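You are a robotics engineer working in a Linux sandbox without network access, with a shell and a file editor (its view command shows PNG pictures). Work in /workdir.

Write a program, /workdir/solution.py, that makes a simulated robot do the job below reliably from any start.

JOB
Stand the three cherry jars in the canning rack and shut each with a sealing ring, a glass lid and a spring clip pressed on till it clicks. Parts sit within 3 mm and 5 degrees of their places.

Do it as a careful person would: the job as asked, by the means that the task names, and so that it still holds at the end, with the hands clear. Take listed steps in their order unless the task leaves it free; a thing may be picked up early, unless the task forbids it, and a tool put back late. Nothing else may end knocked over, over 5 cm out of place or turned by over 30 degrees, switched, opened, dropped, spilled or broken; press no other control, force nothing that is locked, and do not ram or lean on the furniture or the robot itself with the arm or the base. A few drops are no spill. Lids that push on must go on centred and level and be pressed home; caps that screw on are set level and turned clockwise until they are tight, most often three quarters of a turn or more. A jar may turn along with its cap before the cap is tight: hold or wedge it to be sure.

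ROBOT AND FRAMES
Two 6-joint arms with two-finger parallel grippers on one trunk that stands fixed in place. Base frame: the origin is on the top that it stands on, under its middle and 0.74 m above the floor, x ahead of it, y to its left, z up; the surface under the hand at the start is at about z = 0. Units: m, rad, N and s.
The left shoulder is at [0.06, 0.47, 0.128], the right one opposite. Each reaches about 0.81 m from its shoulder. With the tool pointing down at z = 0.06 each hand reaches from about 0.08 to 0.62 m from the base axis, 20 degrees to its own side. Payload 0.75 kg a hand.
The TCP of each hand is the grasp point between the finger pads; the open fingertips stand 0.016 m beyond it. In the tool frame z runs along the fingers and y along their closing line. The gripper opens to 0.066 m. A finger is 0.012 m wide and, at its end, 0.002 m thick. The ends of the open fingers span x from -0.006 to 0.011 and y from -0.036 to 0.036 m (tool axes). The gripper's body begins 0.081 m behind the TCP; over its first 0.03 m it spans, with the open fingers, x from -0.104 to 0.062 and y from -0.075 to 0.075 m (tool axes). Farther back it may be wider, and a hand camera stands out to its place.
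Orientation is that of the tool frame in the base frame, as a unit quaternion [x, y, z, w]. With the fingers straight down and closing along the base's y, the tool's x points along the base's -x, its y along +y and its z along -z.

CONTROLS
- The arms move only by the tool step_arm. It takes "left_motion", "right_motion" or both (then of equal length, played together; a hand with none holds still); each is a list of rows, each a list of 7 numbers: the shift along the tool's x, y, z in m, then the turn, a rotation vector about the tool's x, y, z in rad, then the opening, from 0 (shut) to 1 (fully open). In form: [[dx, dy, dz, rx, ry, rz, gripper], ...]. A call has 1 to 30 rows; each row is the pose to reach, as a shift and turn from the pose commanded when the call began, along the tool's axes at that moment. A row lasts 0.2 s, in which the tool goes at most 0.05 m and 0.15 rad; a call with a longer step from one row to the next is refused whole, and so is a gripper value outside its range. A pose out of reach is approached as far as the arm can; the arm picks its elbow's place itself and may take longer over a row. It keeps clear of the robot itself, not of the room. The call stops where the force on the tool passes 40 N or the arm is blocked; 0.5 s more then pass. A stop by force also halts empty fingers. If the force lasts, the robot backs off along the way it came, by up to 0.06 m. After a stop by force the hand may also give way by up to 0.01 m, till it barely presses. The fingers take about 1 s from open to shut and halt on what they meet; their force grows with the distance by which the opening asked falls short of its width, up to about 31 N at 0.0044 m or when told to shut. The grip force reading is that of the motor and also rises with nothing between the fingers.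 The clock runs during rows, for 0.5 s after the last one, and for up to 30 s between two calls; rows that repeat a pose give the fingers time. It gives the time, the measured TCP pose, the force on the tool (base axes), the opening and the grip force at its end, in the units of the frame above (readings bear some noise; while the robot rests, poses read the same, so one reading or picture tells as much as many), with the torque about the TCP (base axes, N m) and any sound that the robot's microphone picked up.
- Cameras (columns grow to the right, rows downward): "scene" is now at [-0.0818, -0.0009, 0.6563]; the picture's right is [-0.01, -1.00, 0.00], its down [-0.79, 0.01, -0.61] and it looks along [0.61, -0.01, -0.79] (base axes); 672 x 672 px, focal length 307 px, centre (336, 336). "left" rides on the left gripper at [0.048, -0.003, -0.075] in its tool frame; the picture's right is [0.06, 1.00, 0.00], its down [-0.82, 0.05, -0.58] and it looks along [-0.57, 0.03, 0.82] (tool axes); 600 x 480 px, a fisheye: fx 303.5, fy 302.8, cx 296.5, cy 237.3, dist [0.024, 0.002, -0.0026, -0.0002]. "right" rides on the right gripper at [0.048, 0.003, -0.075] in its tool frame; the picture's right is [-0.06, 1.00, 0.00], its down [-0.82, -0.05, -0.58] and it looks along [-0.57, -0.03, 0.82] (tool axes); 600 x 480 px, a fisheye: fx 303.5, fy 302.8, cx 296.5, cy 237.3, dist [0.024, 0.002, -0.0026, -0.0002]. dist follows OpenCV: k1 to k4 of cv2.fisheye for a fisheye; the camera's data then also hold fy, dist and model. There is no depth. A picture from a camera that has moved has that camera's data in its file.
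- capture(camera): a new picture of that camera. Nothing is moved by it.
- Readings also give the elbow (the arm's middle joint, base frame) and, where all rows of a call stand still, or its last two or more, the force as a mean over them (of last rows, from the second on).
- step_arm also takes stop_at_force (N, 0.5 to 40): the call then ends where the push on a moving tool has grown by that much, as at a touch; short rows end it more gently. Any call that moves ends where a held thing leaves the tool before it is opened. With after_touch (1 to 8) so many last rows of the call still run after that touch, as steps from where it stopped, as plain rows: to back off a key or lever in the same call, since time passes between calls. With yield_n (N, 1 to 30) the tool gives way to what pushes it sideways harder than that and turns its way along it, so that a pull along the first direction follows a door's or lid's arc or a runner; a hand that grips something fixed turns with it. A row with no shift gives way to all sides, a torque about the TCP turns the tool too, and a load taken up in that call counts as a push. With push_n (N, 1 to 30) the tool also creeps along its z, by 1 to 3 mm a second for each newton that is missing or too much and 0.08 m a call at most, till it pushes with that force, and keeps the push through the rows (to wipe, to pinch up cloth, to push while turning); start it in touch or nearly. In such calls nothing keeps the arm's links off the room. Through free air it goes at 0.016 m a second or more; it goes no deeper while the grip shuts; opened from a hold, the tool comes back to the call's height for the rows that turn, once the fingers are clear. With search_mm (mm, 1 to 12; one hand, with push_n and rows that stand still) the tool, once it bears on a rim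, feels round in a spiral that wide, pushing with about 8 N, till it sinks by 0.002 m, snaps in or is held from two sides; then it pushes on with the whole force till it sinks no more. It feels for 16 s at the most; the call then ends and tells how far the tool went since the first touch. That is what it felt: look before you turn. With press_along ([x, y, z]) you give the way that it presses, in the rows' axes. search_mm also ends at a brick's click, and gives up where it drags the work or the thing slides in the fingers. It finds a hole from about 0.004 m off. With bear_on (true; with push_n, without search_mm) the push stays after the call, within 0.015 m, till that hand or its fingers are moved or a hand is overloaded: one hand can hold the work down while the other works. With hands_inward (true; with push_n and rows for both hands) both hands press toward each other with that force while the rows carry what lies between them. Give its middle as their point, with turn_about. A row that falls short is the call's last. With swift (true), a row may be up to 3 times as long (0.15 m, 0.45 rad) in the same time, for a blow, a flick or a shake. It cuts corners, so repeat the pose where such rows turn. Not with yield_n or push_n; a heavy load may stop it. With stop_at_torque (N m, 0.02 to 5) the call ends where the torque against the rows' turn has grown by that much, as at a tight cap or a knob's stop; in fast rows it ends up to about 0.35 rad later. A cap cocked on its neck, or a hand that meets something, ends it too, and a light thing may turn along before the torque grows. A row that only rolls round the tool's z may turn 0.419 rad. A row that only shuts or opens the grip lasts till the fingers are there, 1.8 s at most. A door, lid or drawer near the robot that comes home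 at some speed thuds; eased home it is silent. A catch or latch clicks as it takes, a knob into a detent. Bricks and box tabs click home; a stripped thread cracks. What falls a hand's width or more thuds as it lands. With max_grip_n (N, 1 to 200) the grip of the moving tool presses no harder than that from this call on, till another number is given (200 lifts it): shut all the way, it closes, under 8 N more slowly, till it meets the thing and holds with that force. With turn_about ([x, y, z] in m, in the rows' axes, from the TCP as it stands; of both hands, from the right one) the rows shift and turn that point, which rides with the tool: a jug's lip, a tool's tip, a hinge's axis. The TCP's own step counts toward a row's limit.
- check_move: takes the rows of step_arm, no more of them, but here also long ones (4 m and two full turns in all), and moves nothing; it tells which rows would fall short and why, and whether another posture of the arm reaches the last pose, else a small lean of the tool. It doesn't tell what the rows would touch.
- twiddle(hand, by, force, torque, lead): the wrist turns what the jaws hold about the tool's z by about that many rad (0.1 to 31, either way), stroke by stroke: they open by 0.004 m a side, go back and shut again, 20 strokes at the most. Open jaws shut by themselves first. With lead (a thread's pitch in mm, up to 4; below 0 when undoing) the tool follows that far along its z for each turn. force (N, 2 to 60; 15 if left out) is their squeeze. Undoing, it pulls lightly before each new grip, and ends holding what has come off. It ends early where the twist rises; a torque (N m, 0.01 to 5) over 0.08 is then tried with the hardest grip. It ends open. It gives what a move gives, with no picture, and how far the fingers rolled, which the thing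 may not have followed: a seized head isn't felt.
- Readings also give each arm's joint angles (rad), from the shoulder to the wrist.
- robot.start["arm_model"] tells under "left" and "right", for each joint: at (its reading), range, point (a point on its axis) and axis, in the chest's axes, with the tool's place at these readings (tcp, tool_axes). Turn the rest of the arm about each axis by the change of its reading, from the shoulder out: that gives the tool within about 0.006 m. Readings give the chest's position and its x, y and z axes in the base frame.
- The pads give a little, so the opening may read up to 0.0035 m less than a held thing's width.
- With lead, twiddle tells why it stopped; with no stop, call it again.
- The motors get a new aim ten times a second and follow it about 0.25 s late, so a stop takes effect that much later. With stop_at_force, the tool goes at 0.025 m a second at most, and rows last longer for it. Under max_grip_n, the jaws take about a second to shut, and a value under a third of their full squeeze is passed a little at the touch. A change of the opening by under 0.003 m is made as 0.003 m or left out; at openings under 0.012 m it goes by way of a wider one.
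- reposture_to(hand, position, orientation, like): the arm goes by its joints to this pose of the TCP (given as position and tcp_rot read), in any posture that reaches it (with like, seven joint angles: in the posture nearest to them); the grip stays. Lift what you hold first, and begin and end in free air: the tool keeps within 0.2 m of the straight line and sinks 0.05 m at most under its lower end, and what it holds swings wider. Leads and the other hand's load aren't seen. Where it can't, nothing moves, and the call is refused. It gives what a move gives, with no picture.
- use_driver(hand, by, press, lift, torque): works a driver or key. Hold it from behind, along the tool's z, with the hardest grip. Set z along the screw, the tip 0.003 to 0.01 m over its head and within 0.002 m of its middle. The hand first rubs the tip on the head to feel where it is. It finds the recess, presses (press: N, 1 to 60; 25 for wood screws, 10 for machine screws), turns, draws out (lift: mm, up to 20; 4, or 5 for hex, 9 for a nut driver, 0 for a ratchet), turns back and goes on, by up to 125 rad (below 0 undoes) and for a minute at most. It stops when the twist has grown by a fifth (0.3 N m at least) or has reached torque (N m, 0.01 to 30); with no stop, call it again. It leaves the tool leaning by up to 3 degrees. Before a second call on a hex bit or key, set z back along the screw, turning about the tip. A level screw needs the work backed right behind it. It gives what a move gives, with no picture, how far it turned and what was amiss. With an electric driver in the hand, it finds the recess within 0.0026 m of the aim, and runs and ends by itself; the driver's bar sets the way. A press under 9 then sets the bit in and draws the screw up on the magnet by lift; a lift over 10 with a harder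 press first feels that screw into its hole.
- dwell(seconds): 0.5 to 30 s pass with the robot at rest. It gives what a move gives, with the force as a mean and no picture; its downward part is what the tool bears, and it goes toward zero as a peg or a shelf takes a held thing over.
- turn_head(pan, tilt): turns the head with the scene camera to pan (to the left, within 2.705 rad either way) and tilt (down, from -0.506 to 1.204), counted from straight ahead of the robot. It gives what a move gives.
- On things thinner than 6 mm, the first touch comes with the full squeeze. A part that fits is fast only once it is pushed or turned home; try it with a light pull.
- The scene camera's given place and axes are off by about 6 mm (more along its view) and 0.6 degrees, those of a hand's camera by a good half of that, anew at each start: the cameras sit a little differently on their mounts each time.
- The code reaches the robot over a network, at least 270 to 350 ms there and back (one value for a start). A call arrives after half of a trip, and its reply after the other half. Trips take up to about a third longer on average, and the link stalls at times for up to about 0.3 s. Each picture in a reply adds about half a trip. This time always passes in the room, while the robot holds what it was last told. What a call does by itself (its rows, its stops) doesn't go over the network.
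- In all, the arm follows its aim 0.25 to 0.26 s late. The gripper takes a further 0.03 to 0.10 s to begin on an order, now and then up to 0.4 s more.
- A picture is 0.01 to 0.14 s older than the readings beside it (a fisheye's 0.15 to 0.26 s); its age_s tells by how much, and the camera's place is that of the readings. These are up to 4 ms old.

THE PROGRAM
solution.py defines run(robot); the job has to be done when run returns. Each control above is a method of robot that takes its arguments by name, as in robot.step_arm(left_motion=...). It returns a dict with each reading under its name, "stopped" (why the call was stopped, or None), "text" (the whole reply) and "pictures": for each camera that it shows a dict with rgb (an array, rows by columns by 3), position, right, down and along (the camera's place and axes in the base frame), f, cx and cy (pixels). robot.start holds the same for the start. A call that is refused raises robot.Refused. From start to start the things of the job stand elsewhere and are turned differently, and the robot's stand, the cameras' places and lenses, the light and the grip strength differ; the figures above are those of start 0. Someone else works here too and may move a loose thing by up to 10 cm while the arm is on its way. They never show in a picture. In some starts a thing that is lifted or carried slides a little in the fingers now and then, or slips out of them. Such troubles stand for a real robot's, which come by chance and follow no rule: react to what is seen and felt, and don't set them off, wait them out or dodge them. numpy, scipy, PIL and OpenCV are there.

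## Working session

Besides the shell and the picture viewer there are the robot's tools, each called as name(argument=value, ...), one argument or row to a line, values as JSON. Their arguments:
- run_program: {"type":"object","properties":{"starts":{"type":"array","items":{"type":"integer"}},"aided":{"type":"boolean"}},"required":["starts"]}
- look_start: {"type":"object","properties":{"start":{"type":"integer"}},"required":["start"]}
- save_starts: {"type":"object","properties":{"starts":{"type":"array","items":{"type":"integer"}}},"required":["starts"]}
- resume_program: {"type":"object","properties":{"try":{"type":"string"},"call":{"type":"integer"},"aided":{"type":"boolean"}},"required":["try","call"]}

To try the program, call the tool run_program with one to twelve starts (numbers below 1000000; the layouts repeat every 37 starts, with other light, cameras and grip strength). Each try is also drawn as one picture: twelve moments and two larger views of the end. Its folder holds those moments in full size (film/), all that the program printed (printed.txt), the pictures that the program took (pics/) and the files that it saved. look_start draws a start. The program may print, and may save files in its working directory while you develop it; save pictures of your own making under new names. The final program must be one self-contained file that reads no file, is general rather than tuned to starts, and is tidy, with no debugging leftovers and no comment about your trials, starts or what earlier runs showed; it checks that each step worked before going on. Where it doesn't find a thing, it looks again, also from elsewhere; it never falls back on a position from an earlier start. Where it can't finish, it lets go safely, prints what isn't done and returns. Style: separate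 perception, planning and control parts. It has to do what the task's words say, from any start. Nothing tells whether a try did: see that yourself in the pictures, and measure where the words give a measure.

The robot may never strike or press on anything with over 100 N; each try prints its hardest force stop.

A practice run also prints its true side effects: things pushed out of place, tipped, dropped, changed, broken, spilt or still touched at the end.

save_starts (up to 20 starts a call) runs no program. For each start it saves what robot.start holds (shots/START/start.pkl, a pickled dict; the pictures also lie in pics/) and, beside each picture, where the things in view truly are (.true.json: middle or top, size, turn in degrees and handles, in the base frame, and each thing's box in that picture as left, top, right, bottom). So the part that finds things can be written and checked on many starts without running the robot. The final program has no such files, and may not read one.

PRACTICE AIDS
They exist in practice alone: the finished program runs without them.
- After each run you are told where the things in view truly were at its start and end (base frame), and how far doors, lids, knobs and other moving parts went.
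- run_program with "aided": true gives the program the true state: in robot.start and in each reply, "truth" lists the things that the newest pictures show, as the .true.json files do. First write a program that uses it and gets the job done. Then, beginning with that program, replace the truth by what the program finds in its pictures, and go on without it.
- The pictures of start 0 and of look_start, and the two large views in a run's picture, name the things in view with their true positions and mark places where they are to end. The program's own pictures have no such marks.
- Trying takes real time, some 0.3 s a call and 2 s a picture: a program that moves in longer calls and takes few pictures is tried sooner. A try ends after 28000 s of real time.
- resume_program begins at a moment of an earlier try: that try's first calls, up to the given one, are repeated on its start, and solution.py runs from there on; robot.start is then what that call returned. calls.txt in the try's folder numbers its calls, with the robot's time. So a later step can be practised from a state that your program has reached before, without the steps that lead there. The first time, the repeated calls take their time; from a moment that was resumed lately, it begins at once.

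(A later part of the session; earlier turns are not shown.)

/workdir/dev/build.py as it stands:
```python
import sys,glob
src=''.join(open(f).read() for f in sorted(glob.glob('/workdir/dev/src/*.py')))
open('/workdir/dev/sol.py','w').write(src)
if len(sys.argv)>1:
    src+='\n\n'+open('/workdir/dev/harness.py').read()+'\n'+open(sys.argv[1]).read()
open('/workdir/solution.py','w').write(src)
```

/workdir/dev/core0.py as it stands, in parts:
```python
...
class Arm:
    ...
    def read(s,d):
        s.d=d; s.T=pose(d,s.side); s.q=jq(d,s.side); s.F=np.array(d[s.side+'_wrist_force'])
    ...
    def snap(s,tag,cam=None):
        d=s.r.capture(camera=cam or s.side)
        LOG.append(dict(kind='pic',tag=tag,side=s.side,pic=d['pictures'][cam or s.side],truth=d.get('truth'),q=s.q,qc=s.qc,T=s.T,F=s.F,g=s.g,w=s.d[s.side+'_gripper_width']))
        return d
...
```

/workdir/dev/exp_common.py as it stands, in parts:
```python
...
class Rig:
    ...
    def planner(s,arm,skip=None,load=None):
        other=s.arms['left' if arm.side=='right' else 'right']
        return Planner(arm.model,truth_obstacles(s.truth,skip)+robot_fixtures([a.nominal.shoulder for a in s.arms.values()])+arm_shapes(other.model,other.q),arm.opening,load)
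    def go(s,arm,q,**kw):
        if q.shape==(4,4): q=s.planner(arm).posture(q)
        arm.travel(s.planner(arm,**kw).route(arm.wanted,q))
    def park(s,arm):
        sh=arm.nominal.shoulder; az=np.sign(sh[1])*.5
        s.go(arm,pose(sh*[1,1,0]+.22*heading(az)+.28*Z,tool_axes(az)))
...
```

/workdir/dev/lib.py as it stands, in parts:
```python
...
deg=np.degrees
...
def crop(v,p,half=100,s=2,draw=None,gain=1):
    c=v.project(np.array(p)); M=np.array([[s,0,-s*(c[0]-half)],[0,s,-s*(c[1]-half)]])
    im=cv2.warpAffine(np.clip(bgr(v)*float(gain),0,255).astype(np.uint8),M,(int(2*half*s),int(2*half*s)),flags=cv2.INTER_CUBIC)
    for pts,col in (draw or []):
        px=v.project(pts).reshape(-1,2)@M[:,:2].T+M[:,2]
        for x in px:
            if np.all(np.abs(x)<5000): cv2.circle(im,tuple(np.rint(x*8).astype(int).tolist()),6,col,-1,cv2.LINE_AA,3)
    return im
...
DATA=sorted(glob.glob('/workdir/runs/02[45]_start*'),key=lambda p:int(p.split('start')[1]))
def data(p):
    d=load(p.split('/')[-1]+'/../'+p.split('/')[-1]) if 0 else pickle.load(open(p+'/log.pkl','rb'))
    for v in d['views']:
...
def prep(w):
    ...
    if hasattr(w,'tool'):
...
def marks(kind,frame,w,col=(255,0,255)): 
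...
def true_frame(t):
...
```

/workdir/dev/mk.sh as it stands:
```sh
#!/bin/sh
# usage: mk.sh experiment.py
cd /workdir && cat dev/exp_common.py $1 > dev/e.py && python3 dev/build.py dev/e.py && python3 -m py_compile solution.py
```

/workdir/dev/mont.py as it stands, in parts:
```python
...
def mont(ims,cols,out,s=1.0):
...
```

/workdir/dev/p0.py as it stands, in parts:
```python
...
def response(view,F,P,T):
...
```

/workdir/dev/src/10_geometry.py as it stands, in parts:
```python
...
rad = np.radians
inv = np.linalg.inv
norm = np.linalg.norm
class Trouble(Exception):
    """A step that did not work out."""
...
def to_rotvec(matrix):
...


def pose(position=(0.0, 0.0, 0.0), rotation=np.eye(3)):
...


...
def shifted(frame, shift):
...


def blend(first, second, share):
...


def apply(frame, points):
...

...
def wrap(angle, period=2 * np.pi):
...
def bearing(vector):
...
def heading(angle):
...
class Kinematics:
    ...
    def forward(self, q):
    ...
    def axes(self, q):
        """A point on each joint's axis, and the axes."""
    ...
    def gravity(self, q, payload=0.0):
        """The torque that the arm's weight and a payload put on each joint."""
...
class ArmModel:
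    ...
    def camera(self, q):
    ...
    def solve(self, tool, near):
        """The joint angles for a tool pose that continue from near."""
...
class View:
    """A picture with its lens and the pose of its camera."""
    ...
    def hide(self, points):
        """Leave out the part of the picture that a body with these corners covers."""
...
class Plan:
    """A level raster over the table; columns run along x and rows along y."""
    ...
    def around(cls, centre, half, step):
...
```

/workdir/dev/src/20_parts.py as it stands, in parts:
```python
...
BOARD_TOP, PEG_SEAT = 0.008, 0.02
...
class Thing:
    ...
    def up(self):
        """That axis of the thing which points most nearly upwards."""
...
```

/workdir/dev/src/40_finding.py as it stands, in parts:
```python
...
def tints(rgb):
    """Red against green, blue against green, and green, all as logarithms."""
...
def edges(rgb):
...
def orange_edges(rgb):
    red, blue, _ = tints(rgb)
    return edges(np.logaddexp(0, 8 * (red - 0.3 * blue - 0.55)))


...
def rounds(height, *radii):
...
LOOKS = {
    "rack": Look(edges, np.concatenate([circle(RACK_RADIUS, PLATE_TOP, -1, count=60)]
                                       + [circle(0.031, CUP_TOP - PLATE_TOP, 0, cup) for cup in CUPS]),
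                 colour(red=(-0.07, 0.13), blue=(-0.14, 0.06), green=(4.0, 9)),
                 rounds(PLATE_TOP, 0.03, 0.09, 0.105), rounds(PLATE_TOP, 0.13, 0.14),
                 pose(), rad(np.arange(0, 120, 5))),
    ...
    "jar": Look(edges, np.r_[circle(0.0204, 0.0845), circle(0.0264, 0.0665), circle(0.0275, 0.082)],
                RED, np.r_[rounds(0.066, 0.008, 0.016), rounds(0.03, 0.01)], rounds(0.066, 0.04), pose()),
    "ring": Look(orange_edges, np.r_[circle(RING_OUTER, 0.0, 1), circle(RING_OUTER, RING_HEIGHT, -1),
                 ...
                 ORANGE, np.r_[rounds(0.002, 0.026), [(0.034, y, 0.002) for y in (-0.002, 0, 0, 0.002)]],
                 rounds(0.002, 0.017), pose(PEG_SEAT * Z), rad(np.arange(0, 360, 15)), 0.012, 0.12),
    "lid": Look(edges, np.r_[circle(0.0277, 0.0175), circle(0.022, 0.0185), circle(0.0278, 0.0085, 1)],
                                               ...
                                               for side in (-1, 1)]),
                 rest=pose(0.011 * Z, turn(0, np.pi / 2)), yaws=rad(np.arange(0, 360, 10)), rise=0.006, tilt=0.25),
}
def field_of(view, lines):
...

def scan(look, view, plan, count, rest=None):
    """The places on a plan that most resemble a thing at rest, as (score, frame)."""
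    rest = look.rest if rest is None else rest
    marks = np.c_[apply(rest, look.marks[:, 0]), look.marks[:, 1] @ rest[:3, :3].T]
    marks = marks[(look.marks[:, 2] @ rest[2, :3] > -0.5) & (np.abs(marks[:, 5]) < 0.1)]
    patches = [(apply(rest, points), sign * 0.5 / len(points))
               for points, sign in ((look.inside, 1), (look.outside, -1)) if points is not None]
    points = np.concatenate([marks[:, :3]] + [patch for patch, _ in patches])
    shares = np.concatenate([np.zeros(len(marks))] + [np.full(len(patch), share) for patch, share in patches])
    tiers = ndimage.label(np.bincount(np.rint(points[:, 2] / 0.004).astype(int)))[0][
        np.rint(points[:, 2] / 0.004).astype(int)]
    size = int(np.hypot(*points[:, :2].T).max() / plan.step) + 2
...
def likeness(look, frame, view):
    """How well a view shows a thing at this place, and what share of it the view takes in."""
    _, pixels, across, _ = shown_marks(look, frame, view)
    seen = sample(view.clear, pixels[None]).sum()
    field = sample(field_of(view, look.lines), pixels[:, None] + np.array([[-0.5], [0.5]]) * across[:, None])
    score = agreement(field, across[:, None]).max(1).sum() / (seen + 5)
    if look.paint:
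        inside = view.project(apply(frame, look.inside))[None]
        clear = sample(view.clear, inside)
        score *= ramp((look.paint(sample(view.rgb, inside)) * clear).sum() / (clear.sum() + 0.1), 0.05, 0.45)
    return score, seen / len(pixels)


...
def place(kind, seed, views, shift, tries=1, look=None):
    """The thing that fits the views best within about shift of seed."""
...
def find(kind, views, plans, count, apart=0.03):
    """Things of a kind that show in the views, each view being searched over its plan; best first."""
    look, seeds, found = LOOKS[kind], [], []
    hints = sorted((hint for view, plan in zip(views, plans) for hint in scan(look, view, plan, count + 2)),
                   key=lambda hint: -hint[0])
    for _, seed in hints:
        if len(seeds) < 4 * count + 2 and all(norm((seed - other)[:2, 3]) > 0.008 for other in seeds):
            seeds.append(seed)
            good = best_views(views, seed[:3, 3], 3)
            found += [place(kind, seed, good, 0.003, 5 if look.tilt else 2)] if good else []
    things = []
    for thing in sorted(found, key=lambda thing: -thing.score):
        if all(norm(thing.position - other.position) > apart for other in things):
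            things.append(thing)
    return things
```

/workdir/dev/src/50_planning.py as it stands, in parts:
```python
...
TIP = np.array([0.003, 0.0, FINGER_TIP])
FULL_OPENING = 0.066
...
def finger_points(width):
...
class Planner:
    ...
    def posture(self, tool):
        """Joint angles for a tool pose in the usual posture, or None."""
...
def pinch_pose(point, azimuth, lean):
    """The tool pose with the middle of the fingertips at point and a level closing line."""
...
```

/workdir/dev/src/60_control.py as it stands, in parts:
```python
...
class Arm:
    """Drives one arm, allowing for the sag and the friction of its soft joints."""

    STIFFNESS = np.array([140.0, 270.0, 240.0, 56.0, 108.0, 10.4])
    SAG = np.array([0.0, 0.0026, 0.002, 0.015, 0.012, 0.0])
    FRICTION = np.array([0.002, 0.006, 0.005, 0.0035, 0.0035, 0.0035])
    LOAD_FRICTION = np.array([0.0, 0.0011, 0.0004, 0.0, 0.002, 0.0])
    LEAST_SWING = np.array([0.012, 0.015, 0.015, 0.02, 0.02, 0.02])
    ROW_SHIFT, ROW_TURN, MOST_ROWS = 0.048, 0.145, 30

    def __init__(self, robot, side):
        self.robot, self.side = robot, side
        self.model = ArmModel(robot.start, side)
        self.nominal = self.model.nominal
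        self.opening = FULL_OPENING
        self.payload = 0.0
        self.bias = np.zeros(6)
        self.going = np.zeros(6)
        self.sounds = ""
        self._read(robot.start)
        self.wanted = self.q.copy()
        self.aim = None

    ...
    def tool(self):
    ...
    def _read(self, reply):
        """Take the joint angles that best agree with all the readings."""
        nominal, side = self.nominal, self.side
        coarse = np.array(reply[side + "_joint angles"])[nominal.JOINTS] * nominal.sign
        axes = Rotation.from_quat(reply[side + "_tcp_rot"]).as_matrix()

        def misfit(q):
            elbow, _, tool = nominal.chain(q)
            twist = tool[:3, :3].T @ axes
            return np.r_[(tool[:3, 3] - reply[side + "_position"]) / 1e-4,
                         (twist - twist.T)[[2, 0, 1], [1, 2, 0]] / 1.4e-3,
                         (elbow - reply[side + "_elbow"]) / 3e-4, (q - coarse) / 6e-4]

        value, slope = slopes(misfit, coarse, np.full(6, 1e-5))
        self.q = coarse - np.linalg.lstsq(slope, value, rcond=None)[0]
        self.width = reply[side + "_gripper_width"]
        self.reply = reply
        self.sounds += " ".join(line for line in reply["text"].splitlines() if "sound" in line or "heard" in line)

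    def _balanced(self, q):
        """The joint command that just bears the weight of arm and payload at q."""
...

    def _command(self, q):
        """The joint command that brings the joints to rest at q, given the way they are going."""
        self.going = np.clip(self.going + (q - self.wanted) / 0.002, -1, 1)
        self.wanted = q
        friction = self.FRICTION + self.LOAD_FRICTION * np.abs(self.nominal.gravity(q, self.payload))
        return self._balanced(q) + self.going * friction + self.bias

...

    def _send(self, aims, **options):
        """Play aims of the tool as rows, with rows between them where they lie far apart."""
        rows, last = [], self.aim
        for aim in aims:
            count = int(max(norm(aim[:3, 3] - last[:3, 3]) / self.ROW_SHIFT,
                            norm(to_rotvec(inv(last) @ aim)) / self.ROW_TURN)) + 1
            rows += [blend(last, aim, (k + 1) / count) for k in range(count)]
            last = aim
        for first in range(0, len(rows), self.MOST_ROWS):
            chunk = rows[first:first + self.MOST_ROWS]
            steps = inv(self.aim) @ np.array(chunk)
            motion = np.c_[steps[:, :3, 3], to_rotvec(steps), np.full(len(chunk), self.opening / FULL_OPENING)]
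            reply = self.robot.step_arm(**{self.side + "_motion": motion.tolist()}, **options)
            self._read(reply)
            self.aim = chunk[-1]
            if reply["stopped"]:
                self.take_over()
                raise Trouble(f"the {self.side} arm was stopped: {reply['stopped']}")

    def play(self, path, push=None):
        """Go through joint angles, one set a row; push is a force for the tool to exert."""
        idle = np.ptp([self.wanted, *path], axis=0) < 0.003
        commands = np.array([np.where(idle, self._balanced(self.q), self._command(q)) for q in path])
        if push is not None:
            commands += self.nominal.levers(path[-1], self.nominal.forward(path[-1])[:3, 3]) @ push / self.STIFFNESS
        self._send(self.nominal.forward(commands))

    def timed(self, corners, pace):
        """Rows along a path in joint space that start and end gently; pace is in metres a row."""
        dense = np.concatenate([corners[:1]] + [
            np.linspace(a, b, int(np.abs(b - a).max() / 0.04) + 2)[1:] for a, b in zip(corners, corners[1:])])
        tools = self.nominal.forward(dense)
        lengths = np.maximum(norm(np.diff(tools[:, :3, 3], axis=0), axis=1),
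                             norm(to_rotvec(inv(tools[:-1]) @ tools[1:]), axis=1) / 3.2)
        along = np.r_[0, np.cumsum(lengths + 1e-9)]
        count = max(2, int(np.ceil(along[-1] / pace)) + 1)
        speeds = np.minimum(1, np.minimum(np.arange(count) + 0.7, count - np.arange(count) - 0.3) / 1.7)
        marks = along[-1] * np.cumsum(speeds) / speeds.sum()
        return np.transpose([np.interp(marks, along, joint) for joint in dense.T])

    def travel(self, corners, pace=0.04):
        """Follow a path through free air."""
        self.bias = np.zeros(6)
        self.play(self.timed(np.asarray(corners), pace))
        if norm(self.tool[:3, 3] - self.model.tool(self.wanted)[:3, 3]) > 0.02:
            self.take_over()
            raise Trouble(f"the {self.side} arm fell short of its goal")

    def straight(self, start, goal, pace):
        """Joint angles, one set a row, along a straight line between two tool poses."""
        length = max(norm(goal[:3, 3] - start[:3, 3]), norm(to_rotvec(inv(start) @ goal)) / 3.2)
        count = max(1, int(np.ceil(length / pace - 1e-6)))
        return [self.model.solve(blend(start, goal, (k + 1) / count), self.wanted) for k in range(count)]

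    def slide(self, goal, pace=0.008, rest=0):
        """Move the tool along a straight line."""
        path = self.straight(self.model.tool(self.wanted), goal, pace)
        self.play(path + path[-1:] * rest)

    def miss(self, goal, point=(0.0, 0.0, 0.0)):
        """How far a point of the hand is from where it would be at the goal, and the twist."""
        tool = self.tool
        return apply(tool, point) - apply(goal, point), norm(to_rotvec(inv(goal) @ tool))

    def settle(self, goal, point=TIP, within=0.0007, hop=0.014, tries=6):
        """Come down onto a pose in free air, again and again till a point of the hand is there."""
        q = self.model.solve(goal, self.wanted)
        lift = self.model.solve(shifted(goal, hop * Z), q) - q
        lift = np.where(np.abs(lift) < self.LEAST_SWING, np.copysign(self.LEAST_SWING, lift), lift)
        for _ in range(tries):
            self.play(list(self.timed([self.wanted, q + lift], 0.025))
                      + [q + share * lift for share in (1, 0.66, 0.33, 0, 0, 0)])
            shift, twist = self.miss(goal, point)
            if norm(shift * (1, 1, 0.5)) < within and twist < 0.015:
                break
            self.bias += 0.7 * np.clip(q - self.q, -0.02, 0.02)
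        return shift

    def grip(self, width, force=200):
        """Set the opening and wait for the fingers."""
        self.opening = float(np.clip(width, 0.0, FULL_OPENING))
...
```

View /workdir/dev/v/a.png

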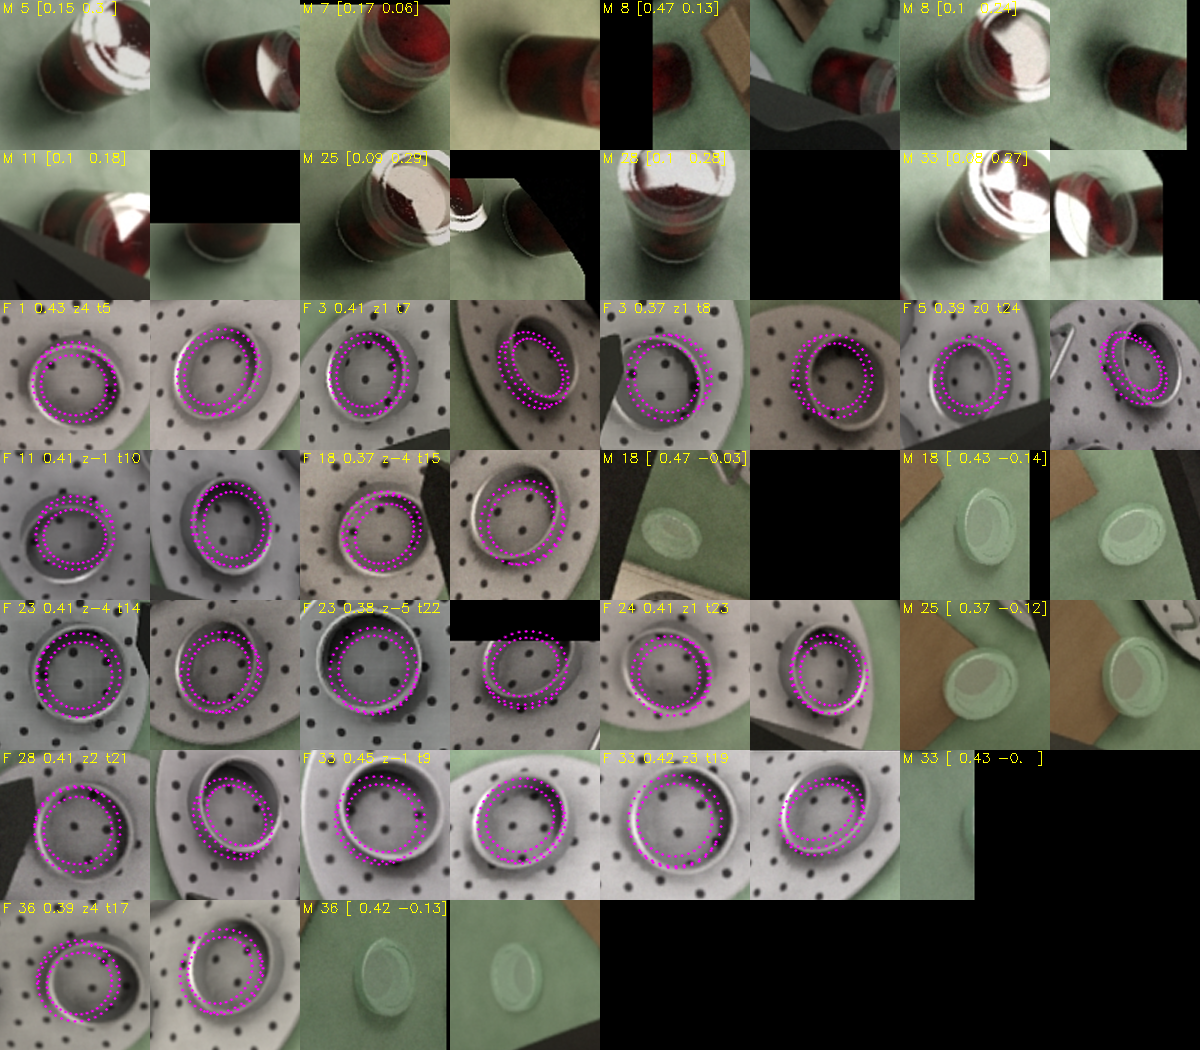

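```bash
cd /workdir/dev && python3 - <<'E'
p='src/40_finding.py';s=open(p).read()
s=s.replace("np.r_[rounds(0.066, 0.008, 0.016), rounds(0.03, 0.01)]","np.r_[rounds(0.066, 0.014), rounds(0.04, 0.012), rounds(0.015, 0.012)]")
s=s.replace("0.05, 0.45)","0.04, 0.3)")
open(p,'w').write(s)
E
cat > p4.py <<'E'
from lib import *
k=sys.argv[1];ims=[];E=[]
rng=np.random.default_rng(1)
for p in DATA:
    d=data(p);S=[v for v in d['views'] if v['tag']==k];s='%2d'%d['start']
    for a,b in zip(S[::2],S[1::2]):
        V=[prep(a['view']),prep(b['view'])];t=a['thing'];G=true_frame(t);L=LOOKS[k]
        h=scan(L,V[0],Plan.around(G[:2,3],.08,.001),1)[0][1]
        f=place(k,h,V,.002,9 if L.tilt else 5);f2=place(k,f.frame,V,.001,1)
        c=apply(f2.frame,{'clip':-.0065*Z,'lid':.0095*Z,'jar':.0425*Z,'ring':.0045*X+.0015*Z}[k]);e=(c-t['centre'])*1e3
        tilt=deg(np.arccos(f2.up[2]));E.append(e)
        s+=' | %.2f %4.1f %4.1f %4.1f t%2.0f/%2.0f'%(f2.score,*e,tilt,t['tilt'] if k!='clip' else (t['foot_top_z'][1]-t['foot_top_z'][0])*1e3-14)
        if k in('ring','clip'): s+=' y%.0f'%deg(wrap(bearing(f2.frame[:,0])-bearing(G[:,0]),np.pi))
        ims.append((f2.score,np.hstack([crop(w,t['centre'],75,1,[marks(k,f2.frame,w)]) for w in V])))
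    print(s)
print(k,'mean',np.mean(E,0).round(2),'std',np.std(E,0).round(2))
mont([i for s,i in sorted(ims,key=lambda x:x[0])][:8],4,f'v/{k}.png')
E
(for k in jar ring clip; do python3 p4.py $k; done > v/o1.txt & python3 p4.py lid > v/o2.txt; wait); cat v/o1.txt v/o2.txt
```

```text
 1 | 0.60  0.9  2.0  0.5 t 0/ 0
 3 | 0.61 -0.6  0.6  0.5 t 0/ 0
 5 | 0.59 -0.3  0.8  0.5 t 0/ 0
 7 | 0.56 -1.1 -1.1  0.5 t 0/ 0
 8 | 0.51  0.4  2.0  0.5 t 0/ 0
11 | 0.58 -0.2  0.8  0.5 t 0/ 0
18 | 0.55 -2.0 -0.4  0.5 t 0/ 0
23 | 0.55  2.2 -0.3  0.5 t 0/ 0
24 | 0.59 -1.0  0.6  0.5 t 0/ 0
25 | 0.57 -0.2 -0.7  0.5 t 0/ 0
28 | 0.56  0.1  0.0  0.5 t 0/ 0
33 | 0.58 -0.6  0.0  0.5 t 0/ 0
36 | 0.62  0.6  1.1  0.5 t 0/ 0
jar mean [-0.13  0.43  0.5 ] std [1.01 0.91 0.  ]
 1 | 0.65 -2.1  0.6 -1.4 t 2/ 0 y-1
 3 | 0.62 -1.3 -1.1 -1.7 t 4/ 0 y-1
 5 | 0.63  0.0 -0.3 -0.7 t 1/ 0 y-1
 7 | 0.65  1.2 -0.7 -0.9 t 2/ 0 y-0
 8 | 0.64 -0.7 -0.5 -1.2 t 3/ 0 y-2
11 | 0.66  0.7 -0.0 -0.7 t 3/ 0 y2
18 | 0.63  0.5 -0.1 -1.0 t 3/ 0 y1
23 | 0.63 -4.5  0.0 -1.8 t 3/ 0 y-3
24 | 0.64  2.4  0.5 -0.4 t 3/ 0 y0
25 | 0.65  0.4 -0.8 -0.7 t 2/ 0 y-1
28 | 0.66 -0.4 -0.5  0.3 t 3/ 0 y-1
33 | 0.66  0.7 -0.3 -1.4 t 3/ 0 y1
36 | 0.64 -0.2  1.1 -0.7 t 0/ 0 y-1
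ring mean [-0.24 -0.15 -0.94] std [1.63 0.58 0.53]
 1 | 0.59  1.6 -0.6  0.8 t 0/ 0 y-1 | 0.54  2.9  0.2  1.5 t 1/ 0 y0 | 0.57  4.3  0.1  0.7 t 8/11 y0
 3 | 0.55 -0.5  0.3  0.5 t 0/ 0 y0 | 0.58 -0.1  0.1  0.5 t 0/ 0 y-0 | 0.23 -21.3 -41.3 -1.4 t24/-0 y-80
 5 | 0.58 -0.7  0.5  0.2 t 0/ 0 y1 | 0.60  0.4  0.8  0.2 t11/14 y-0 | 0.56  0.1  1.3  0.6 t11/ 8 y0
 7 | 0.52 -1.4  0.7  0.2 t13/16 y0 | 0.60 -2.6  0.8 -0.3 t 1/-0 y-0 | 0.59 -1.1  1.1  0.4 t 0/ 0 y1
 8 | 0.59  1.2 -0.2 -0.1 t 1/ 0 y-0 | 0.58  1.8  1.1  0.2 t 7/11 y-0 | 0.54  1.0  1.0  0.0 t 0/-0 y-1
11 | 0.58  0.7  0.7 -0.0 t 0/ 0 y0 | 0.58  0.2  0.9  0.1 t 2/-0 y0 | 0.61 -0.3  1.2  0.6 t 1/ 0 y-0
18 | 0.14 -52.2 53.8 -3.3 t 3/23 y63 | 0.57 -3.0  0.4  0.2 t11/ 8 y1 | 0.59 -1.5 -1.3 -0.1 t 1/ 0 y-0
23 | 0.56  3.6 -0.6  0.6 t12/15 y-1 | 0.55  3.0 -0.5  0.4 t 0/ 0 y-0 | 0.51  3.6  1.2  0.4 t 2/ 0 y-0
24 | 0.57 -1.4  1.4  0.1 t 1/-0 y-0 | 0.58 -1.2 -0.8  0.0 t 1/ 0 y1 | 0.64 -2.9  0.6  0.2 t 1/ 0 y1
25 | 0.52  0.0 -0.6 -0.6 t16/14 y0 | 0.45 -1.0 -0.9  0.4 t16/13 y1 | 0.56 -0.6 -1.1 -0.1 t 1/ 0 y0
28 | 0.56 -1.1  0.4  0.0 t 7/ 9 y-1 | 0.51 -1.3 -0.3  0.2 t21/14 y-0 | 0.52 -1.9 -0.5 -0.5 t 0/ 0 y0
33 | 0.55 -0.9  1.2  0.9 t 1/ 0 y0 | 0.56 -1.6  0.3  0.6 t11/ 8 y1 | 0.60 -1.4 -0.0  0.9 t25/17 y0
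36 | 0.57  2.3 -0.5  0.1 t 1/ 0 y-1 | 0.57  2.5  0.5  1.1 t12/ 9 y0 | 0.59  1.3  0.9 -0.0 t25/21 y-0
clip mean [-1.78  0.57  0.16] std [ 9.04 10.87  0.75]
 1 | 0.64 -2.8 -2.3 -1.5 t 2/ 0 | 0.64 -4.1 -3.5 -1.9 t 0/ 0 | 0.66 -6.2 -0.4 -1.1 t 0/ 0
 3 | 0.59 -2.7 -1.8 -1.0 t 0/ 0 | 0.48 -0.1  2.1  0.2 t 2/ 0 | 0.46 -4.2 -1.9 -1.0 t16/17
 5 | 0.51 -0.1  0.6 -0.0 t 1/ 0 | 0.48  0.7 -0.4 -0.4 t22/24 | 0.53  0.2  0.0 -0.7 t 1/ 0
 7 | 0.57  1.8  0.9  0.1 t 1/ 0 | 0.55  0.5 -1.3 -0.8 t 1/ 0 | 0.58  1.1 -0.0 -0.5 t 1/ 0
 8 | 0.54 -0.1  1.6 -0.6 t 1/ 0 | 0.64 -1.6  0.6  0.2 t 0/ 0 | 0.54 -2.2 -0.1  0.8 t23/25
11 | 0.59  0.5 -0.2 -0.1 t 1/ 0 | 0.58  0.8 -0.7  1.6 t17/18 | 0.66  0.2 -0.2  1.3 t 0/ 0
18 | 0.61  1.3 -0.4 -0.5 t 0/ 0 | 0.44 -0.4  0.5 -1.2 t 2/ 0 | 0.54  0.9  0.0 -1.5 t 3/ 0
23 | 0.58 -4.4  1.4 -0.3 t 1/ 0 | 0.52 -3.3 -3.6 -4.6 t 9/21 | 0.61 -8.6  1.4 -0.7 t 1/ 0
24 | 0.56  1.8  1.7  0.2 t 2/ 0 | 0.59  2.8  1.7  0.8 t13/15 | 0.54  4.4 -0.4 -0.3 t 4/ 0
25 | 0.61  0.2 -0.1  0.1 t 1/ 0 | 0.65  0.2 -0.0 -0.0 t 0/ 0 | 0.63  0.2 -0.1  0.7 t 0/ 0
28 | 0.60 -0.9  0.1  0.1 t 1/ 0 | 0.65 -1.9  0.0  0.9 t 1/ 0 | 0.62 -1.0  0.4  0.1 t 1/ 0
33 | 0.65  1.3 -0.1  0.1 t 0/ 0 | 0.52 -0.2  0.9 -0.2 t 1/ 0 | 0.61  1.3  0.3 -0.6 t 0/ 0
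36 | 0.56 -1.6  0.3 -0.7 t 1/ 0 | 0.46  0.0  0.2 -1.2 t 1/ 0 | 0.61 -0.0  0.3 -0.0 t 1/ 0
lid mean [-0.67 -0.07 -0.37] std [2.44 1.23 1.02]
```

```bash
cd /workdir/dev && cat > a.py <<'E'
from lib import *
from p0 import response
cv2.imwrite('v/a.png',np.vstack([cv2.imread(f'v/{k}.png')[:150*n] for k,n in(('jar',1),('ring',1),('lid',2),('clip',2))]))
rs=np.arange(20,32,.15);zs=np.arange(-4,7,.25);acc=np.zeros((3,len(zs),len(rs)));n=0
for p in DATA:
    S=[v for v in data(p)['views'] if v['tag']=='ring'];V=[prep(v['view']) for v in S];G=true_frame(S[0]['thing'])
    G=fit(LOOKS['ring'],G,V,np.array([.004,.004,0,0,0,.1]),.003)
    for w in V:
        c=G[:3,3];F=field_of(w,orange_edges);a0=bearing(w.eye-c)
        for k,A in enumerate((np.linspace(-.9,.9,13),np.r_[np.linspace(1.1,2,7),-np.linspace(1.1,2,7)],np.pi+np.linspace(-.9,.9,13))):
            acc[k]+=response(w,F,c+rs[None,:,None,None]*1e-3*heading(a0+A)+zs[:,None,None,None]*1e-3*Z,heading(a0+A+np.pi/2)).mean(-1)
        n+=1
for k in range(3):
    for z in(0,1.5,3):
        a=acc[k,np.abs(zs-z).argmin()]/n;i=a[:37].argmax();j=37+a[37:].argmax();print('near side far'.split()[k],z,rs[i].round(2),a[i].round(2),rs[j].round(2),a[j].round(2))
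E
python3 a.py
```

```text
near 0 21.95 0.49 28.7 0.73
near 1.5 22.1 0.49 29.0 0.73
near 3 22.4 0.5 29.15 0.71
side 0 23.0 0.49 29.0 0.67
side 1.5 22.7 0.52 28.85 0.7
side 3 22.55 0.53 28.55 0.7
far 0 23.45 0.52 29.75 0.8
far 1.5 22.85 0.54 29.0 0.81
far 3 22.1 0.54 28.25 0.81
```

View /workdir/dev/v/a.png

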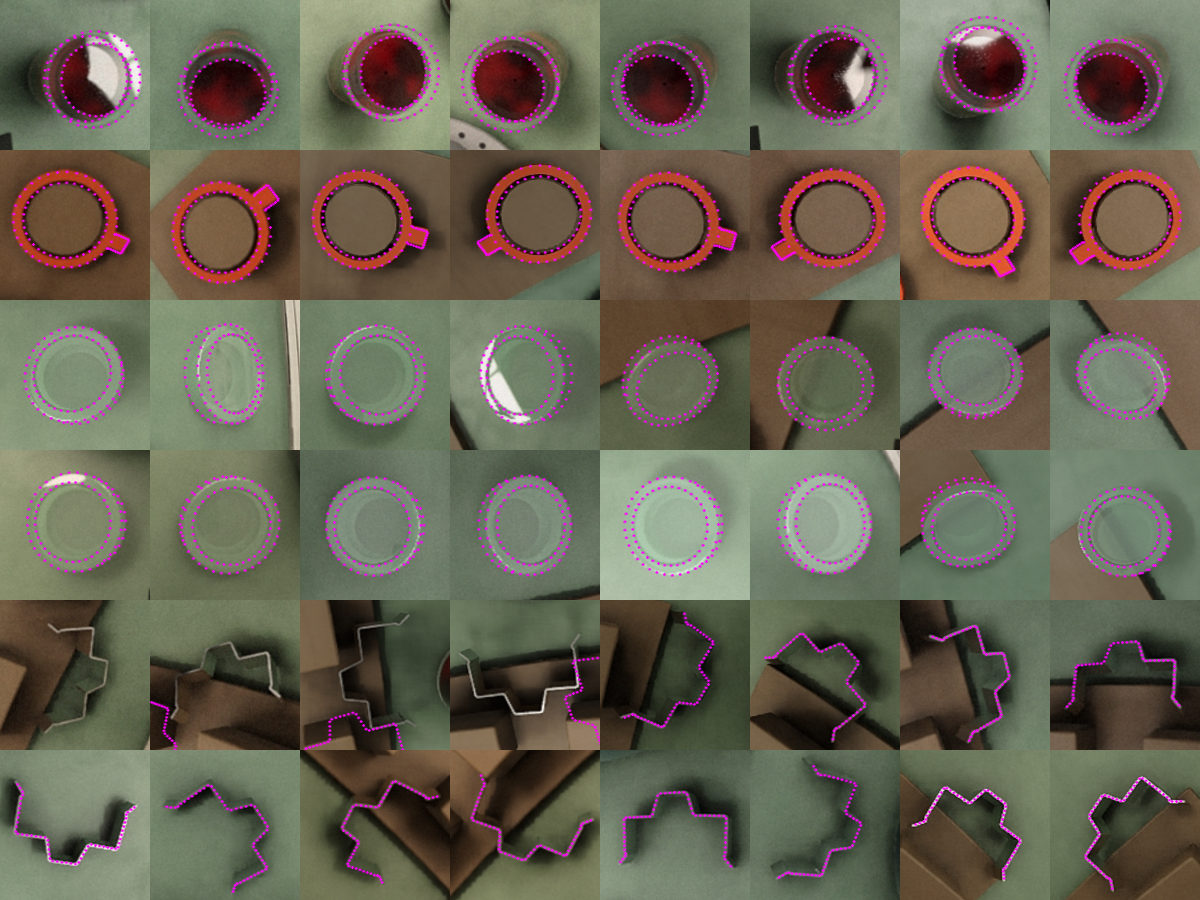

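```bash
cd /workdir/dev && python3 - <<'E'
p='src/40_finding.py';s=open(p).read()
s=s.replace('''    red, blue, _ = tints(rgb)
    return edges(np.logaddexp(0, 8 * (red - 0.3 * blue - 0.55)))''','''    return edges(rgb[..., 0] - rgb[..., 1])''')
s=s.replace("def scan(look, view, plan, count, rest=None):","def scan(look, rest, view, plan, count):").replace('''    rest = look.rest if rest is None else rest
''','')
s=s.replace('''    hints = sorted((hint for view, plan in zip(views, plans) for hint in scan(look, view, plan, count + 2)),
                   key=lambda hint: -hint[0])
''','''    rests = [shifted(look.rest, rise * Z) for rise in {-look.rise * 0.7, look.rise * 0.7}]
    hints = sorted((hint for view, plan in zip(views, plans) for rest in rests
                    for hint in scan(look, rest, view, plan, count + 2)), key=lambda hint: -hint[0])
''')
s=s.replace("pose(PEG_SEAT * Z), rad(np.arange(0, 360, 15)), 0.012, 0.12)","pose(0.012 * Z), rad(np.arange(0, 360, 20)), 0.012, 0.12)").replace("rest=pose(0.011 * Z, turn","rest=pose(0.012 * Z, turn")
open(p,'w').write(s)
p='src/60_control.py';s=open(p).read()
a=s.index('    def _command(self, q):');b=s.index('    def _send(self')
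s=s[:a]+'''    def _commands(self, path):
        """Joint commands that lead through a path, each joint pulled on by its friction."""
        going, last, commands = np.zeros(6), self.q, []
        idle = np.abs(np.subtract(path, self.q)).max(0) < self.LEAST_MOVE
        for q in path:
            going, last = np.clip(going + (q - last) / self.LEAST_MOVE, -1, 1), q
            friction = self.FRICTION + self.LOAD_FRICTION * np.abs(self.nominal.gravity(q, self.payload))
            commands.append(np.where(idle, self._balanced(self.q), self._balanced(q) + going * friction))
        return np.array(commands)

    def take_over(self):
        """Give the arm a known aim where it stands."""
        command = self._balanced(self.q)
        self.aim = self.nominal.forward(command)
        self._read(self.robot.reposture_to(
            hand=self.side, position=self.aim[:3, 3].tolist(),
            orientation=Rotation.from_matrix(self.aim[:3, :3]).as_quat().tolist(),
            like=np.insert(command * self.nominal.sign, 2, 0.0).tolist()))

'''+s[b:]
a=s.index('    def play(self');b=s.index('    def timed(self')
s=s[:a]+'''    def play(self, path, bias=0.0):
        """Go through joint angles, one set a row."""
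        self._send(self.nominal.forward(self._commands(path) + bias))

'''+s[b:]
a=s.index('    def travel(self')
s=s[:a]+'''    def travel(self, corners, pace=0.04):
        """Follow a path through free air."""
        self.play(self.timed(np.asarray(corners), pace))
        if norm(self.tool[:3, 3] - self.model.tool(corners[-1])[:3, 3]) > 0.02:
            self.take_over()
            raise Trouble(f"the {self.side} arm fell short of its goal")

    def straight(self, start, goal, pace):
        """Joint angles, one set a row, along a straight line between two tool poses."""
        length = max(norm(goal[:3, 3] - start[:3, 3]), norm(to_rotvec(inv(start) @ goal)) / 3.2)
        count = max(1, int(np.ceil(length / pace - 1e-6)))
        return [self.model.solve(blend(start, goal, (k + 1) / count), self.q) for k in range(count)]

    def shift(self, step, pace=0.006):
        """Move the tool along a straight line without turning it."""
        path = self.straight(self.tool, shifted(self.tool, step), pace)
        self.play(path + path[-1:] * 2)

    def miss(self, goal, point):
        """How far a point of the hand is from where it would be with the tool at goal."""
        return apply(self.tool, point) - apply(goal, point)

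    def settle(self, goal, point, within=0.001, back=0.012 * Z):
        """Come down onto a pose in free air, again and again till a point of the hand is there."""
        q, bias = self.model.solve(goal, self.q), np.zeros(6)
        for _ in range(5):
            above = shifted(goal, back)
            self.play(self.straight(self.tool, above, 0.012) + self.straight(above, goal, 0.004) + [q] * 2, bias)
            miss = self.miss(goal, point)
            if abs(miss[2]) < within and norm(miss) < 0.003 and norm(to_rotvec(inv(goal) @ self.tool)) < 0.02:
                break
            bias += 0.7 * np.clip(q - self.q, -0.02, 0.02) * (0, 1, 1, 0, 1, 0)
        return self.trim(goal, point)

    def trim(self, goal, point, within=0.0004):
        """Take out a small level miss with the wrist alone, whose friction is least."""
        bias = np.zeros(6)
        for _ in range(5):
            miss = self.miss(goal, point)
            if norm(miss[:2]) < within:
                break
            levers = self.nominal.levers(self.q, apply(self.nominal.forward(self.q), point))[3:]
            slope = np.r_[levers[:, :2].T, 0.03 * self.nominal.axes(self.q)[1][3:].T]
            q = self.q + np.r_[0, 0, 0, np.linalg.lstsq(slope, np.r_[-miss[:2], 0, 0, 0], rcond=None)[0]]
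            self.play([q] * 3, bias)
            bias = 0.5 * (q - self.q) * (0, 0, 0, 1, 1, 1)
        return self.miss(goal, point)

    def rest(self, rows=2, **options):
        """Aim at where the arm stands, so that no joint is left straining against its friction."""
        self._send([self.nominal.forward(self._balanced(self.q))] * rows, **options)

    def grip(self, width, force=200):
        """Set the opening and wait for the fingers."""
        self.opening = float(np.clip(width, 0.0, FULL_OPENING))
        self.rest(3, max_grip_n=force)

    def press(self, force):
        """Push down with the fingertips on what they touch; tells whether anything was heard to snap."""
        levers = self.nominal.levers(self.q, apply(self.nominal.forward(self.q), TIP))
        self._send([self.nominal.forward(self._balanced(self.q) - force * levers[:, 2] / self.STIFFNESS)] * 4)

    def look(self):
        """A picture of the hand's camera with the arm at rest."""
        self.rest()
        view = View(self.robot.capture(camera=self.side)["pictures"][self.side], self.model.camera(self.q))
        view.tool, view.width = self.tool, self.width
        fingers = np.r_[finger_points(self.width), [(-0.06, y, -0.06) for y in (-0.08, 0.08)]]
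        for side in (-1, 1):
            view.hide(apply(view.tool, fingers[fingers[:, 1] * side >= 0]))
        view.clear[view.clear.shape[0] * 5 // 6:] = 0.0
        return view
'''
s=s.replace("    LEAST_SWING = np.array([0.012, 0.015, 0.015, 0.02, 0.02, 0.02])\n","    LEAST_MOVE = np.array([0.003, 0.002, 0.002, 0.001, 0.001, 0.002])\n")
s=s.replace('''        self.bias = np.zeros(6)
        self.going = np.zeros(6)
        self.sounds = ""
        self._read(robot.start)
        self.wanted = self.q.copy()
''','''        self.heard = []
        self._read(robot.start)
''').replace('''        self.sounds += " ".join(line for line in reply["text"].splitlines() if "sound" in line or "heard" in line)
''','''        self.heard += [reply["heard"]] if reply.get("heard") else []
''')
open(p,'w').write(s)
E
sed -i 's/route(arm.wanted,q)/route(arm.q,q)/' exp_common.py
cat > x11.py <<'E'
@dev_run
def run(robot):
    rig=Rig(robot);L,R=rig.arms['left'],rig.arms['right']
    for a in (L,R): a.take_over()
    for a in (L,R): rig.park(a)
    A=L
    for p,lean,az,flip in [((.44,0,.125),.45,0,0),((.44,0,.125),.45,0,1),((.40,-.12,.125),.72,0,0),((.35,.05,.125),0,1,0),((.35,.05,.125),.8,.9,1),((.2,.15,.125),0,2,0),((.25,.38,.125),0,1.5,0),((.35,.05,.125),.8,-.9,1)]:
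        a=bearing(np.array(p)-A.nominal.shoulder)+az;G=pinch_pose(p,a+np.pi*flip,-lean if flip else lean)
        pl=rig.planner(A);q=pl.posture(shifted(G,.04*Z))
        if q is None or pl.posture(G) is None: print('unreachable');continue
        for rep in range(2):
            rig.go(A,q+rep*.03);rig.go(A,q);n=SPY.n
            m=A.settle(G,TIP,.0015);k=SPY.n-n;tw=deg(norm(to_rotvec(inv(G)@A.tool)));A.rest();m1=A.miss(G,TIP)
            A.shift(-.008*Z,.003);m2=A.miss(shifted(G,-.008*Z),TIP)
            print('q',q[2:5].round(1),'calls',k,(m*1e3).round(1),'tw %.1f'%tw,'rest',((m1-m)*1e3).round(1),'sunk',(m2*1e3).round(1))
            A.shift(.03*Z)
E
./mk.sh dev/x11.py
```

```text
(no output)
```

run_program(
  starts=[9,20],
  aided=true,
)

```text
start 9: the program ran to its end; ended at 220 s after 117 calls; force stops 0; side effects: none; picture: runs/026_start9/film.png
truly, at the start (base frame, m): canning rack middle [0.319, -0.083, 0.023], turned -92.0 degrees; open cherry jar middle [0.294, 0.086, 0.042], turned 174.0 degrees; sealing ring middle [0.257, -0.282, 0.022], turned -91.0 degrees; glass lid middle [0.371, -0.247, 0.018], turned 177.0 degrees; open cherry jar middle [0.098, 0.258, 0.042], turned 176.0 degrees; sealing ring middle [0.255, -0.372, 0.022], turned -91.0 degrees; glass lid middle [0.155, -0.583, 0.01], turned 158.0 degrees; open cherry jar middle [0.137, -0.024, 0.042], turned -158.0 degrees; sealing ring middle [0.253, -0.462, 0.022], turned -91.0 degrees; glass lid middle [0.502, -0.322, 0.01], turned 87.0 degrees; spring clip middle [0.237, 0.192, 0.007], turned 64.0 degrees; spring clip middle [0.209, 0.351, 0.007], turned -21.0 degrees; spring clip middle [0.31, 0.231, 0.007], turned 90.0 degrees; canning pot middle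 [0.628, 0.36, 0.085], turned -90.0 degrees; ring board middle [0.3, -0.373, 0.011], turned -91.0 degrees; clip board middle [0.388, 0.195, 0.019], turned -90.0 degrees
truly, at the end (base frame, m): canning rack middle [0.319, -0.083, 0.023], turned -92.0 degrees; open cherry jar middle [0.294, 0.086, 0.042], turned 174.0 degrees; sealing ring middle [0.257, -0.282, 0.022], turned -91.0 degrees; glass lid middle [0.371, -0.247, 0.018], turned 177.0 degrees; open cherry jar middle [0.098, 0.258, 0.042], turned 176.0 degrees; sealing ring middle [0.255, -0.372, 0.022], turned -91.0 degrees; glass lid middle [0.155, -0.583, 0.01], turned 158.0 degrees; open cherry jar middle [0.137, -0.024, 0.042], turned -158.0 degrees; sealing ring middle [0.253, -0.462, 0.022], turned -91.0 degrees; glass lid middle [0.502, -0.322, 0.01], turned 87.0 degrees; spring clip middle [0.237, 0.192, 0.007], turned 64.0 degrees; spring clip middle [0.209, 0.351, 0.007], turned -21.0 degrees; spring clip middle [0.31, 0.231, 0.007], turned 90.0 degrees; clip board middle [0.388, 0.195, 0.019], turned -90.0 degrees; ring board middle [0.3, -0.373, 0.011], turned -91.0 degrees; leaflet middle [0.667, -0.127, 0.133], turned -89.0 degrees
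q [ 0.9 -0.   1.2] calls 3 [ 0.1  0.3 -0.5] tw 0.3 rest [ 0.1  0.  -0.1] sunk [ 0.2  0.1 -0.9]
q [ 0.9 -0.   1.2] calls 2 [-0.   0.3 -1.7] tw 0.6 rest [-0.1  0.1  0.1] sunk [ 0.6 -0.3 -1.8]
unreachable
q [0.8 0.  0.9] calls 6 [ 0.1 -0.1  3.7] tw 0.5 rest [ 0.4 -0.6  0.5] sunk [ 0.9 -1.2  4.6]
q [0.8 0.  0.9] calls 4 [-0.2  0.   2. ] tw 0.5 rest [0. 0. 0.] sunk [ 0.  -0.3  2.4]
q [0.9 0.  1.7] calls 1 [ 0.3  0.  -1.1] tw 0.1 rest [-0.5  0.5  0. ] sunk [-0.1  0.6 -2.1]
q [0.9 0.  1.7] calls 1 [-0.2 -0.3 -0.3] tw 0.1 rest [-0.4  0.6 -0.2] sunk [-0.4  0.2  1.5]
q [1.6 0.8 1.1] calls 2 [-0.3 -0.2 -1.8] tw 0.4 rest [0.  0.1 0. ] sunk [ 0.4 -0.1 -2.5]
q [1.6 0.8 1.1] calls 1 [-0.2 -0.1 -0.8] tw 0.4 rest [ 0.   0.2 -0.2] sunk [-0.3  0.3 -1.3]
q [1.8 0.  1.4] calls 4 [-0.  -0.2 -0.4] tw 0.1 rest [ 0.  -0.1 -0.1] sunk [-0.3  0.1 -1.8]
q [1.8 0.  1.4] calls 2 [ 0.1  0.3 -1. ] tw 0.5 rest [0.1 0.1 0.1] sunk [ 0.5 -0.2 -2.3]
q [2.2 0.  1.4] calls 3 [-0.  -0.1 -0.9] tw 0.3 rest [-0.2 -0.2 -0. ] sunk [ 0.2 -0.5 -1.4]
q [2.2 0.  1.4] calls 2 [-0.3  0.1 -0.6] tw 0.5 rest [0. 0. 0.] sunk [-0.5  0.1 -2.1]
q [ 1.6 -0.8  1.1] calls 5 [-0.2 -0.1 -0.7] tw 0.6 rest [0. 0. 0.] sunk [ 0.3 -0.4 -0.9]
q [ 1.6 -0.8  1.1] calls 6 [ 1.  -0.2 -1.3] tw 0.6 rest [-0.   0.  -0.1] sunk [ 1.1 -0.6 -1.8]
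calls 117 real 171 cpu 2

start 20: the program ran to its end; ended at 230 s after 122 calls; force stops 0; side effects: none; picture: runs/026_start20/film.png
truly, at the start (base frame, m): canning rack middle [0.308, -0.067, 0.023], turned 86.0 degrees; open cherry jar middle [0.124, -0.018, 0.042], turned -149.0 degrees; sealing ring middle [0.228, -0.255, 0.022], turned -90.0 degrees; glass lid middle [0.39, -0.297, 0.014], turned 118.0 degrees; open cherry jar middle [0.24, 0.237, 0.042], turned 54.0 degrees; sealing ring middle [0.228, -0.345, 0.022], turned -90.0 degrees; glass lid middle [0.11, -0.165, 0.01], turned -105.0 degrees; open cherry jar middle [0.172, 0.329, 0.042], turned -83.0 degrees; sealing ring middle [0.228, -0.435, 0.022], turned -90.0 degrees; glass lid middle [0.446, -0.408, 0.01], turned -180.0 degrees; spring clip middle [0.121, 0.097, 0.007], turned 29.0 degrees; spring clip middle [0.415, 0.202, 0.007], turned 69.0 degrees; spring clip middle [0.271, 0.365, 0.007], turned 90.0 degrees; clip board middle [0.338, 0.245, 0.019], turned -90.0 degrees; leaflet middle [0.616, -0.033, 0.133], turned -92.0 degrees; ring board middle [0.273, -0.345, 0.011], turned -90.0 degrees
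truly, at the end (base frame, m): canning rack middle [0.308, -0.067, 0.023], turned 86.0 degrees; open cherry jar middle [0.124, -0.018, 0.042], turned -149.0 degrees; sealing ring middle [0.228, -0.255, 0.022], turned -90.0 degrees; glass lid middle [0.39, -0.297, 0.014], turned 118.0 degrees; open cherry jar middle [0.24, 0.237, 0.042], turned 54.0 degrees; sealing ring middle [0.228, -0.345, 0.022], turned -90.0 degrees; glass lid middle [0.11, -0.165, 0.01], turned -105.0 degrees; open cherry jar middle [0.172, 0.329, 0.042], turned -83.0 degrees; sealing ring middle [0.228, -0.435, 0.022], turned -90.0 degrees; glass lid middle [0.446, -0.408, 0.01], turned -180.0 degrees; spring clip middle [0.121, 0.097, 0.007], turned 29.0 degrees; spring clip middle [0.415, 0.202, 0.007], turned 69.0 degrees; spring clip middle [0.271, 0.365, 0.007], turned 90.0 degrees; clip board middle [0.338, 0.245, 0.019], turned -90.0 degrees; leaflet middle [0.616, -0.033, 0.133], turned -92.0 degrees; ring board middle [0.273, -0.345, 0.011], turned -90.0 degrees
q [ 0.9 -0.   1.2] calls 1 [-0.2 -0.3 -0.1] tw 0.1 rest [-0.2 -0.   1.7] sunk [-0.2 -0.1  0.7]
q [ 0.9 -0.   1.2] calls 5 [ 0.2  0.1 -1.5] tw 0.3 rest [-0.1  0.3 -0. ] sunk [ 0.5  0.1 -2.3]
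unreachable
q [0.8 0.  0.9] calls 1 [-0.2 -0.  -0.7] tw 0.3 rest [-0.3  0.5 -0.5] sunk [-0.4  0.3 -1.9]
q [0.8 0.  0.9] calls 1 [-0.3 -0.2 -0.9] tw 0.1 rest [-0.   0.4 -0.8] sunk [-0.2 -0.  -2.8]
q [0.9 0.  1.7] calls 7 [-0.2 -0.2 -1.3] tw 0.3 rest [ 0.  -0.   0.1] sunk [-0.5  0.2 -1. ]
q [0.9 0.  1.7] calls 5 [0.1 0.2 0.7] tw 0.1 rest [ 0.  -0.1  0.1] sunk [0.2 0.3 0.1]
q [1.6 0.8 1.1] calls 6 [ 0.4  0.3 -1. ] tw 0.4 rest [-0.1 -0.  -0. ] sunk [ 1.   0.7 -2. ]
q [1.6 0.8 1.1] calls 1 [-0.3  0.2 -0.2] tw 0.1 rest [-0.4  0.3 -0.5] sunk [-0.2  0.2 -1.4]
q [1.8 0.  1.4] calls 1 [-0.3  0.  -0.6] tw 0.3 rest [-0.1  0.1 -0.2] sunk [-0.8 -0.2 -1.6]
q [1.8 0.  1.4] calls 6 [-0.6 -0.5 -1.2] tw 0.4 rest [ 0.1 -0.2 -0.1] sunk [-0.6 -0.8 -2.8]
q [2.2 0.  1.4] calls 1 [ 0.1 -0.  -1.1] tw 0.2 rest [-0.2 -0.3 -0.1] sunk [-0.4 -0.5 -2.3]
q [2.2 0.  1.4] calls 3 [ 0.4  0.  -2. ] tw 0.5 rest [0. 0. 0.] sunk [-0.2 -0.3 -3.3]
q [ 1.6 -0.8  1.1] calls 4 [ 0.   0.2 -0.5] tw 0.3 rest [ 0.1  0.1 -0.1] sunk [-0.4  0.2 -2.1]
q [ 1.6 -0.8  1.1] calls 5 [ 0.3  0.2 -3.7] tw 0.8 rest [-0.1  0.   0. ] sunk [-0.1 -0.1 -4.4]
calls 122 real 184 cpu 3
```

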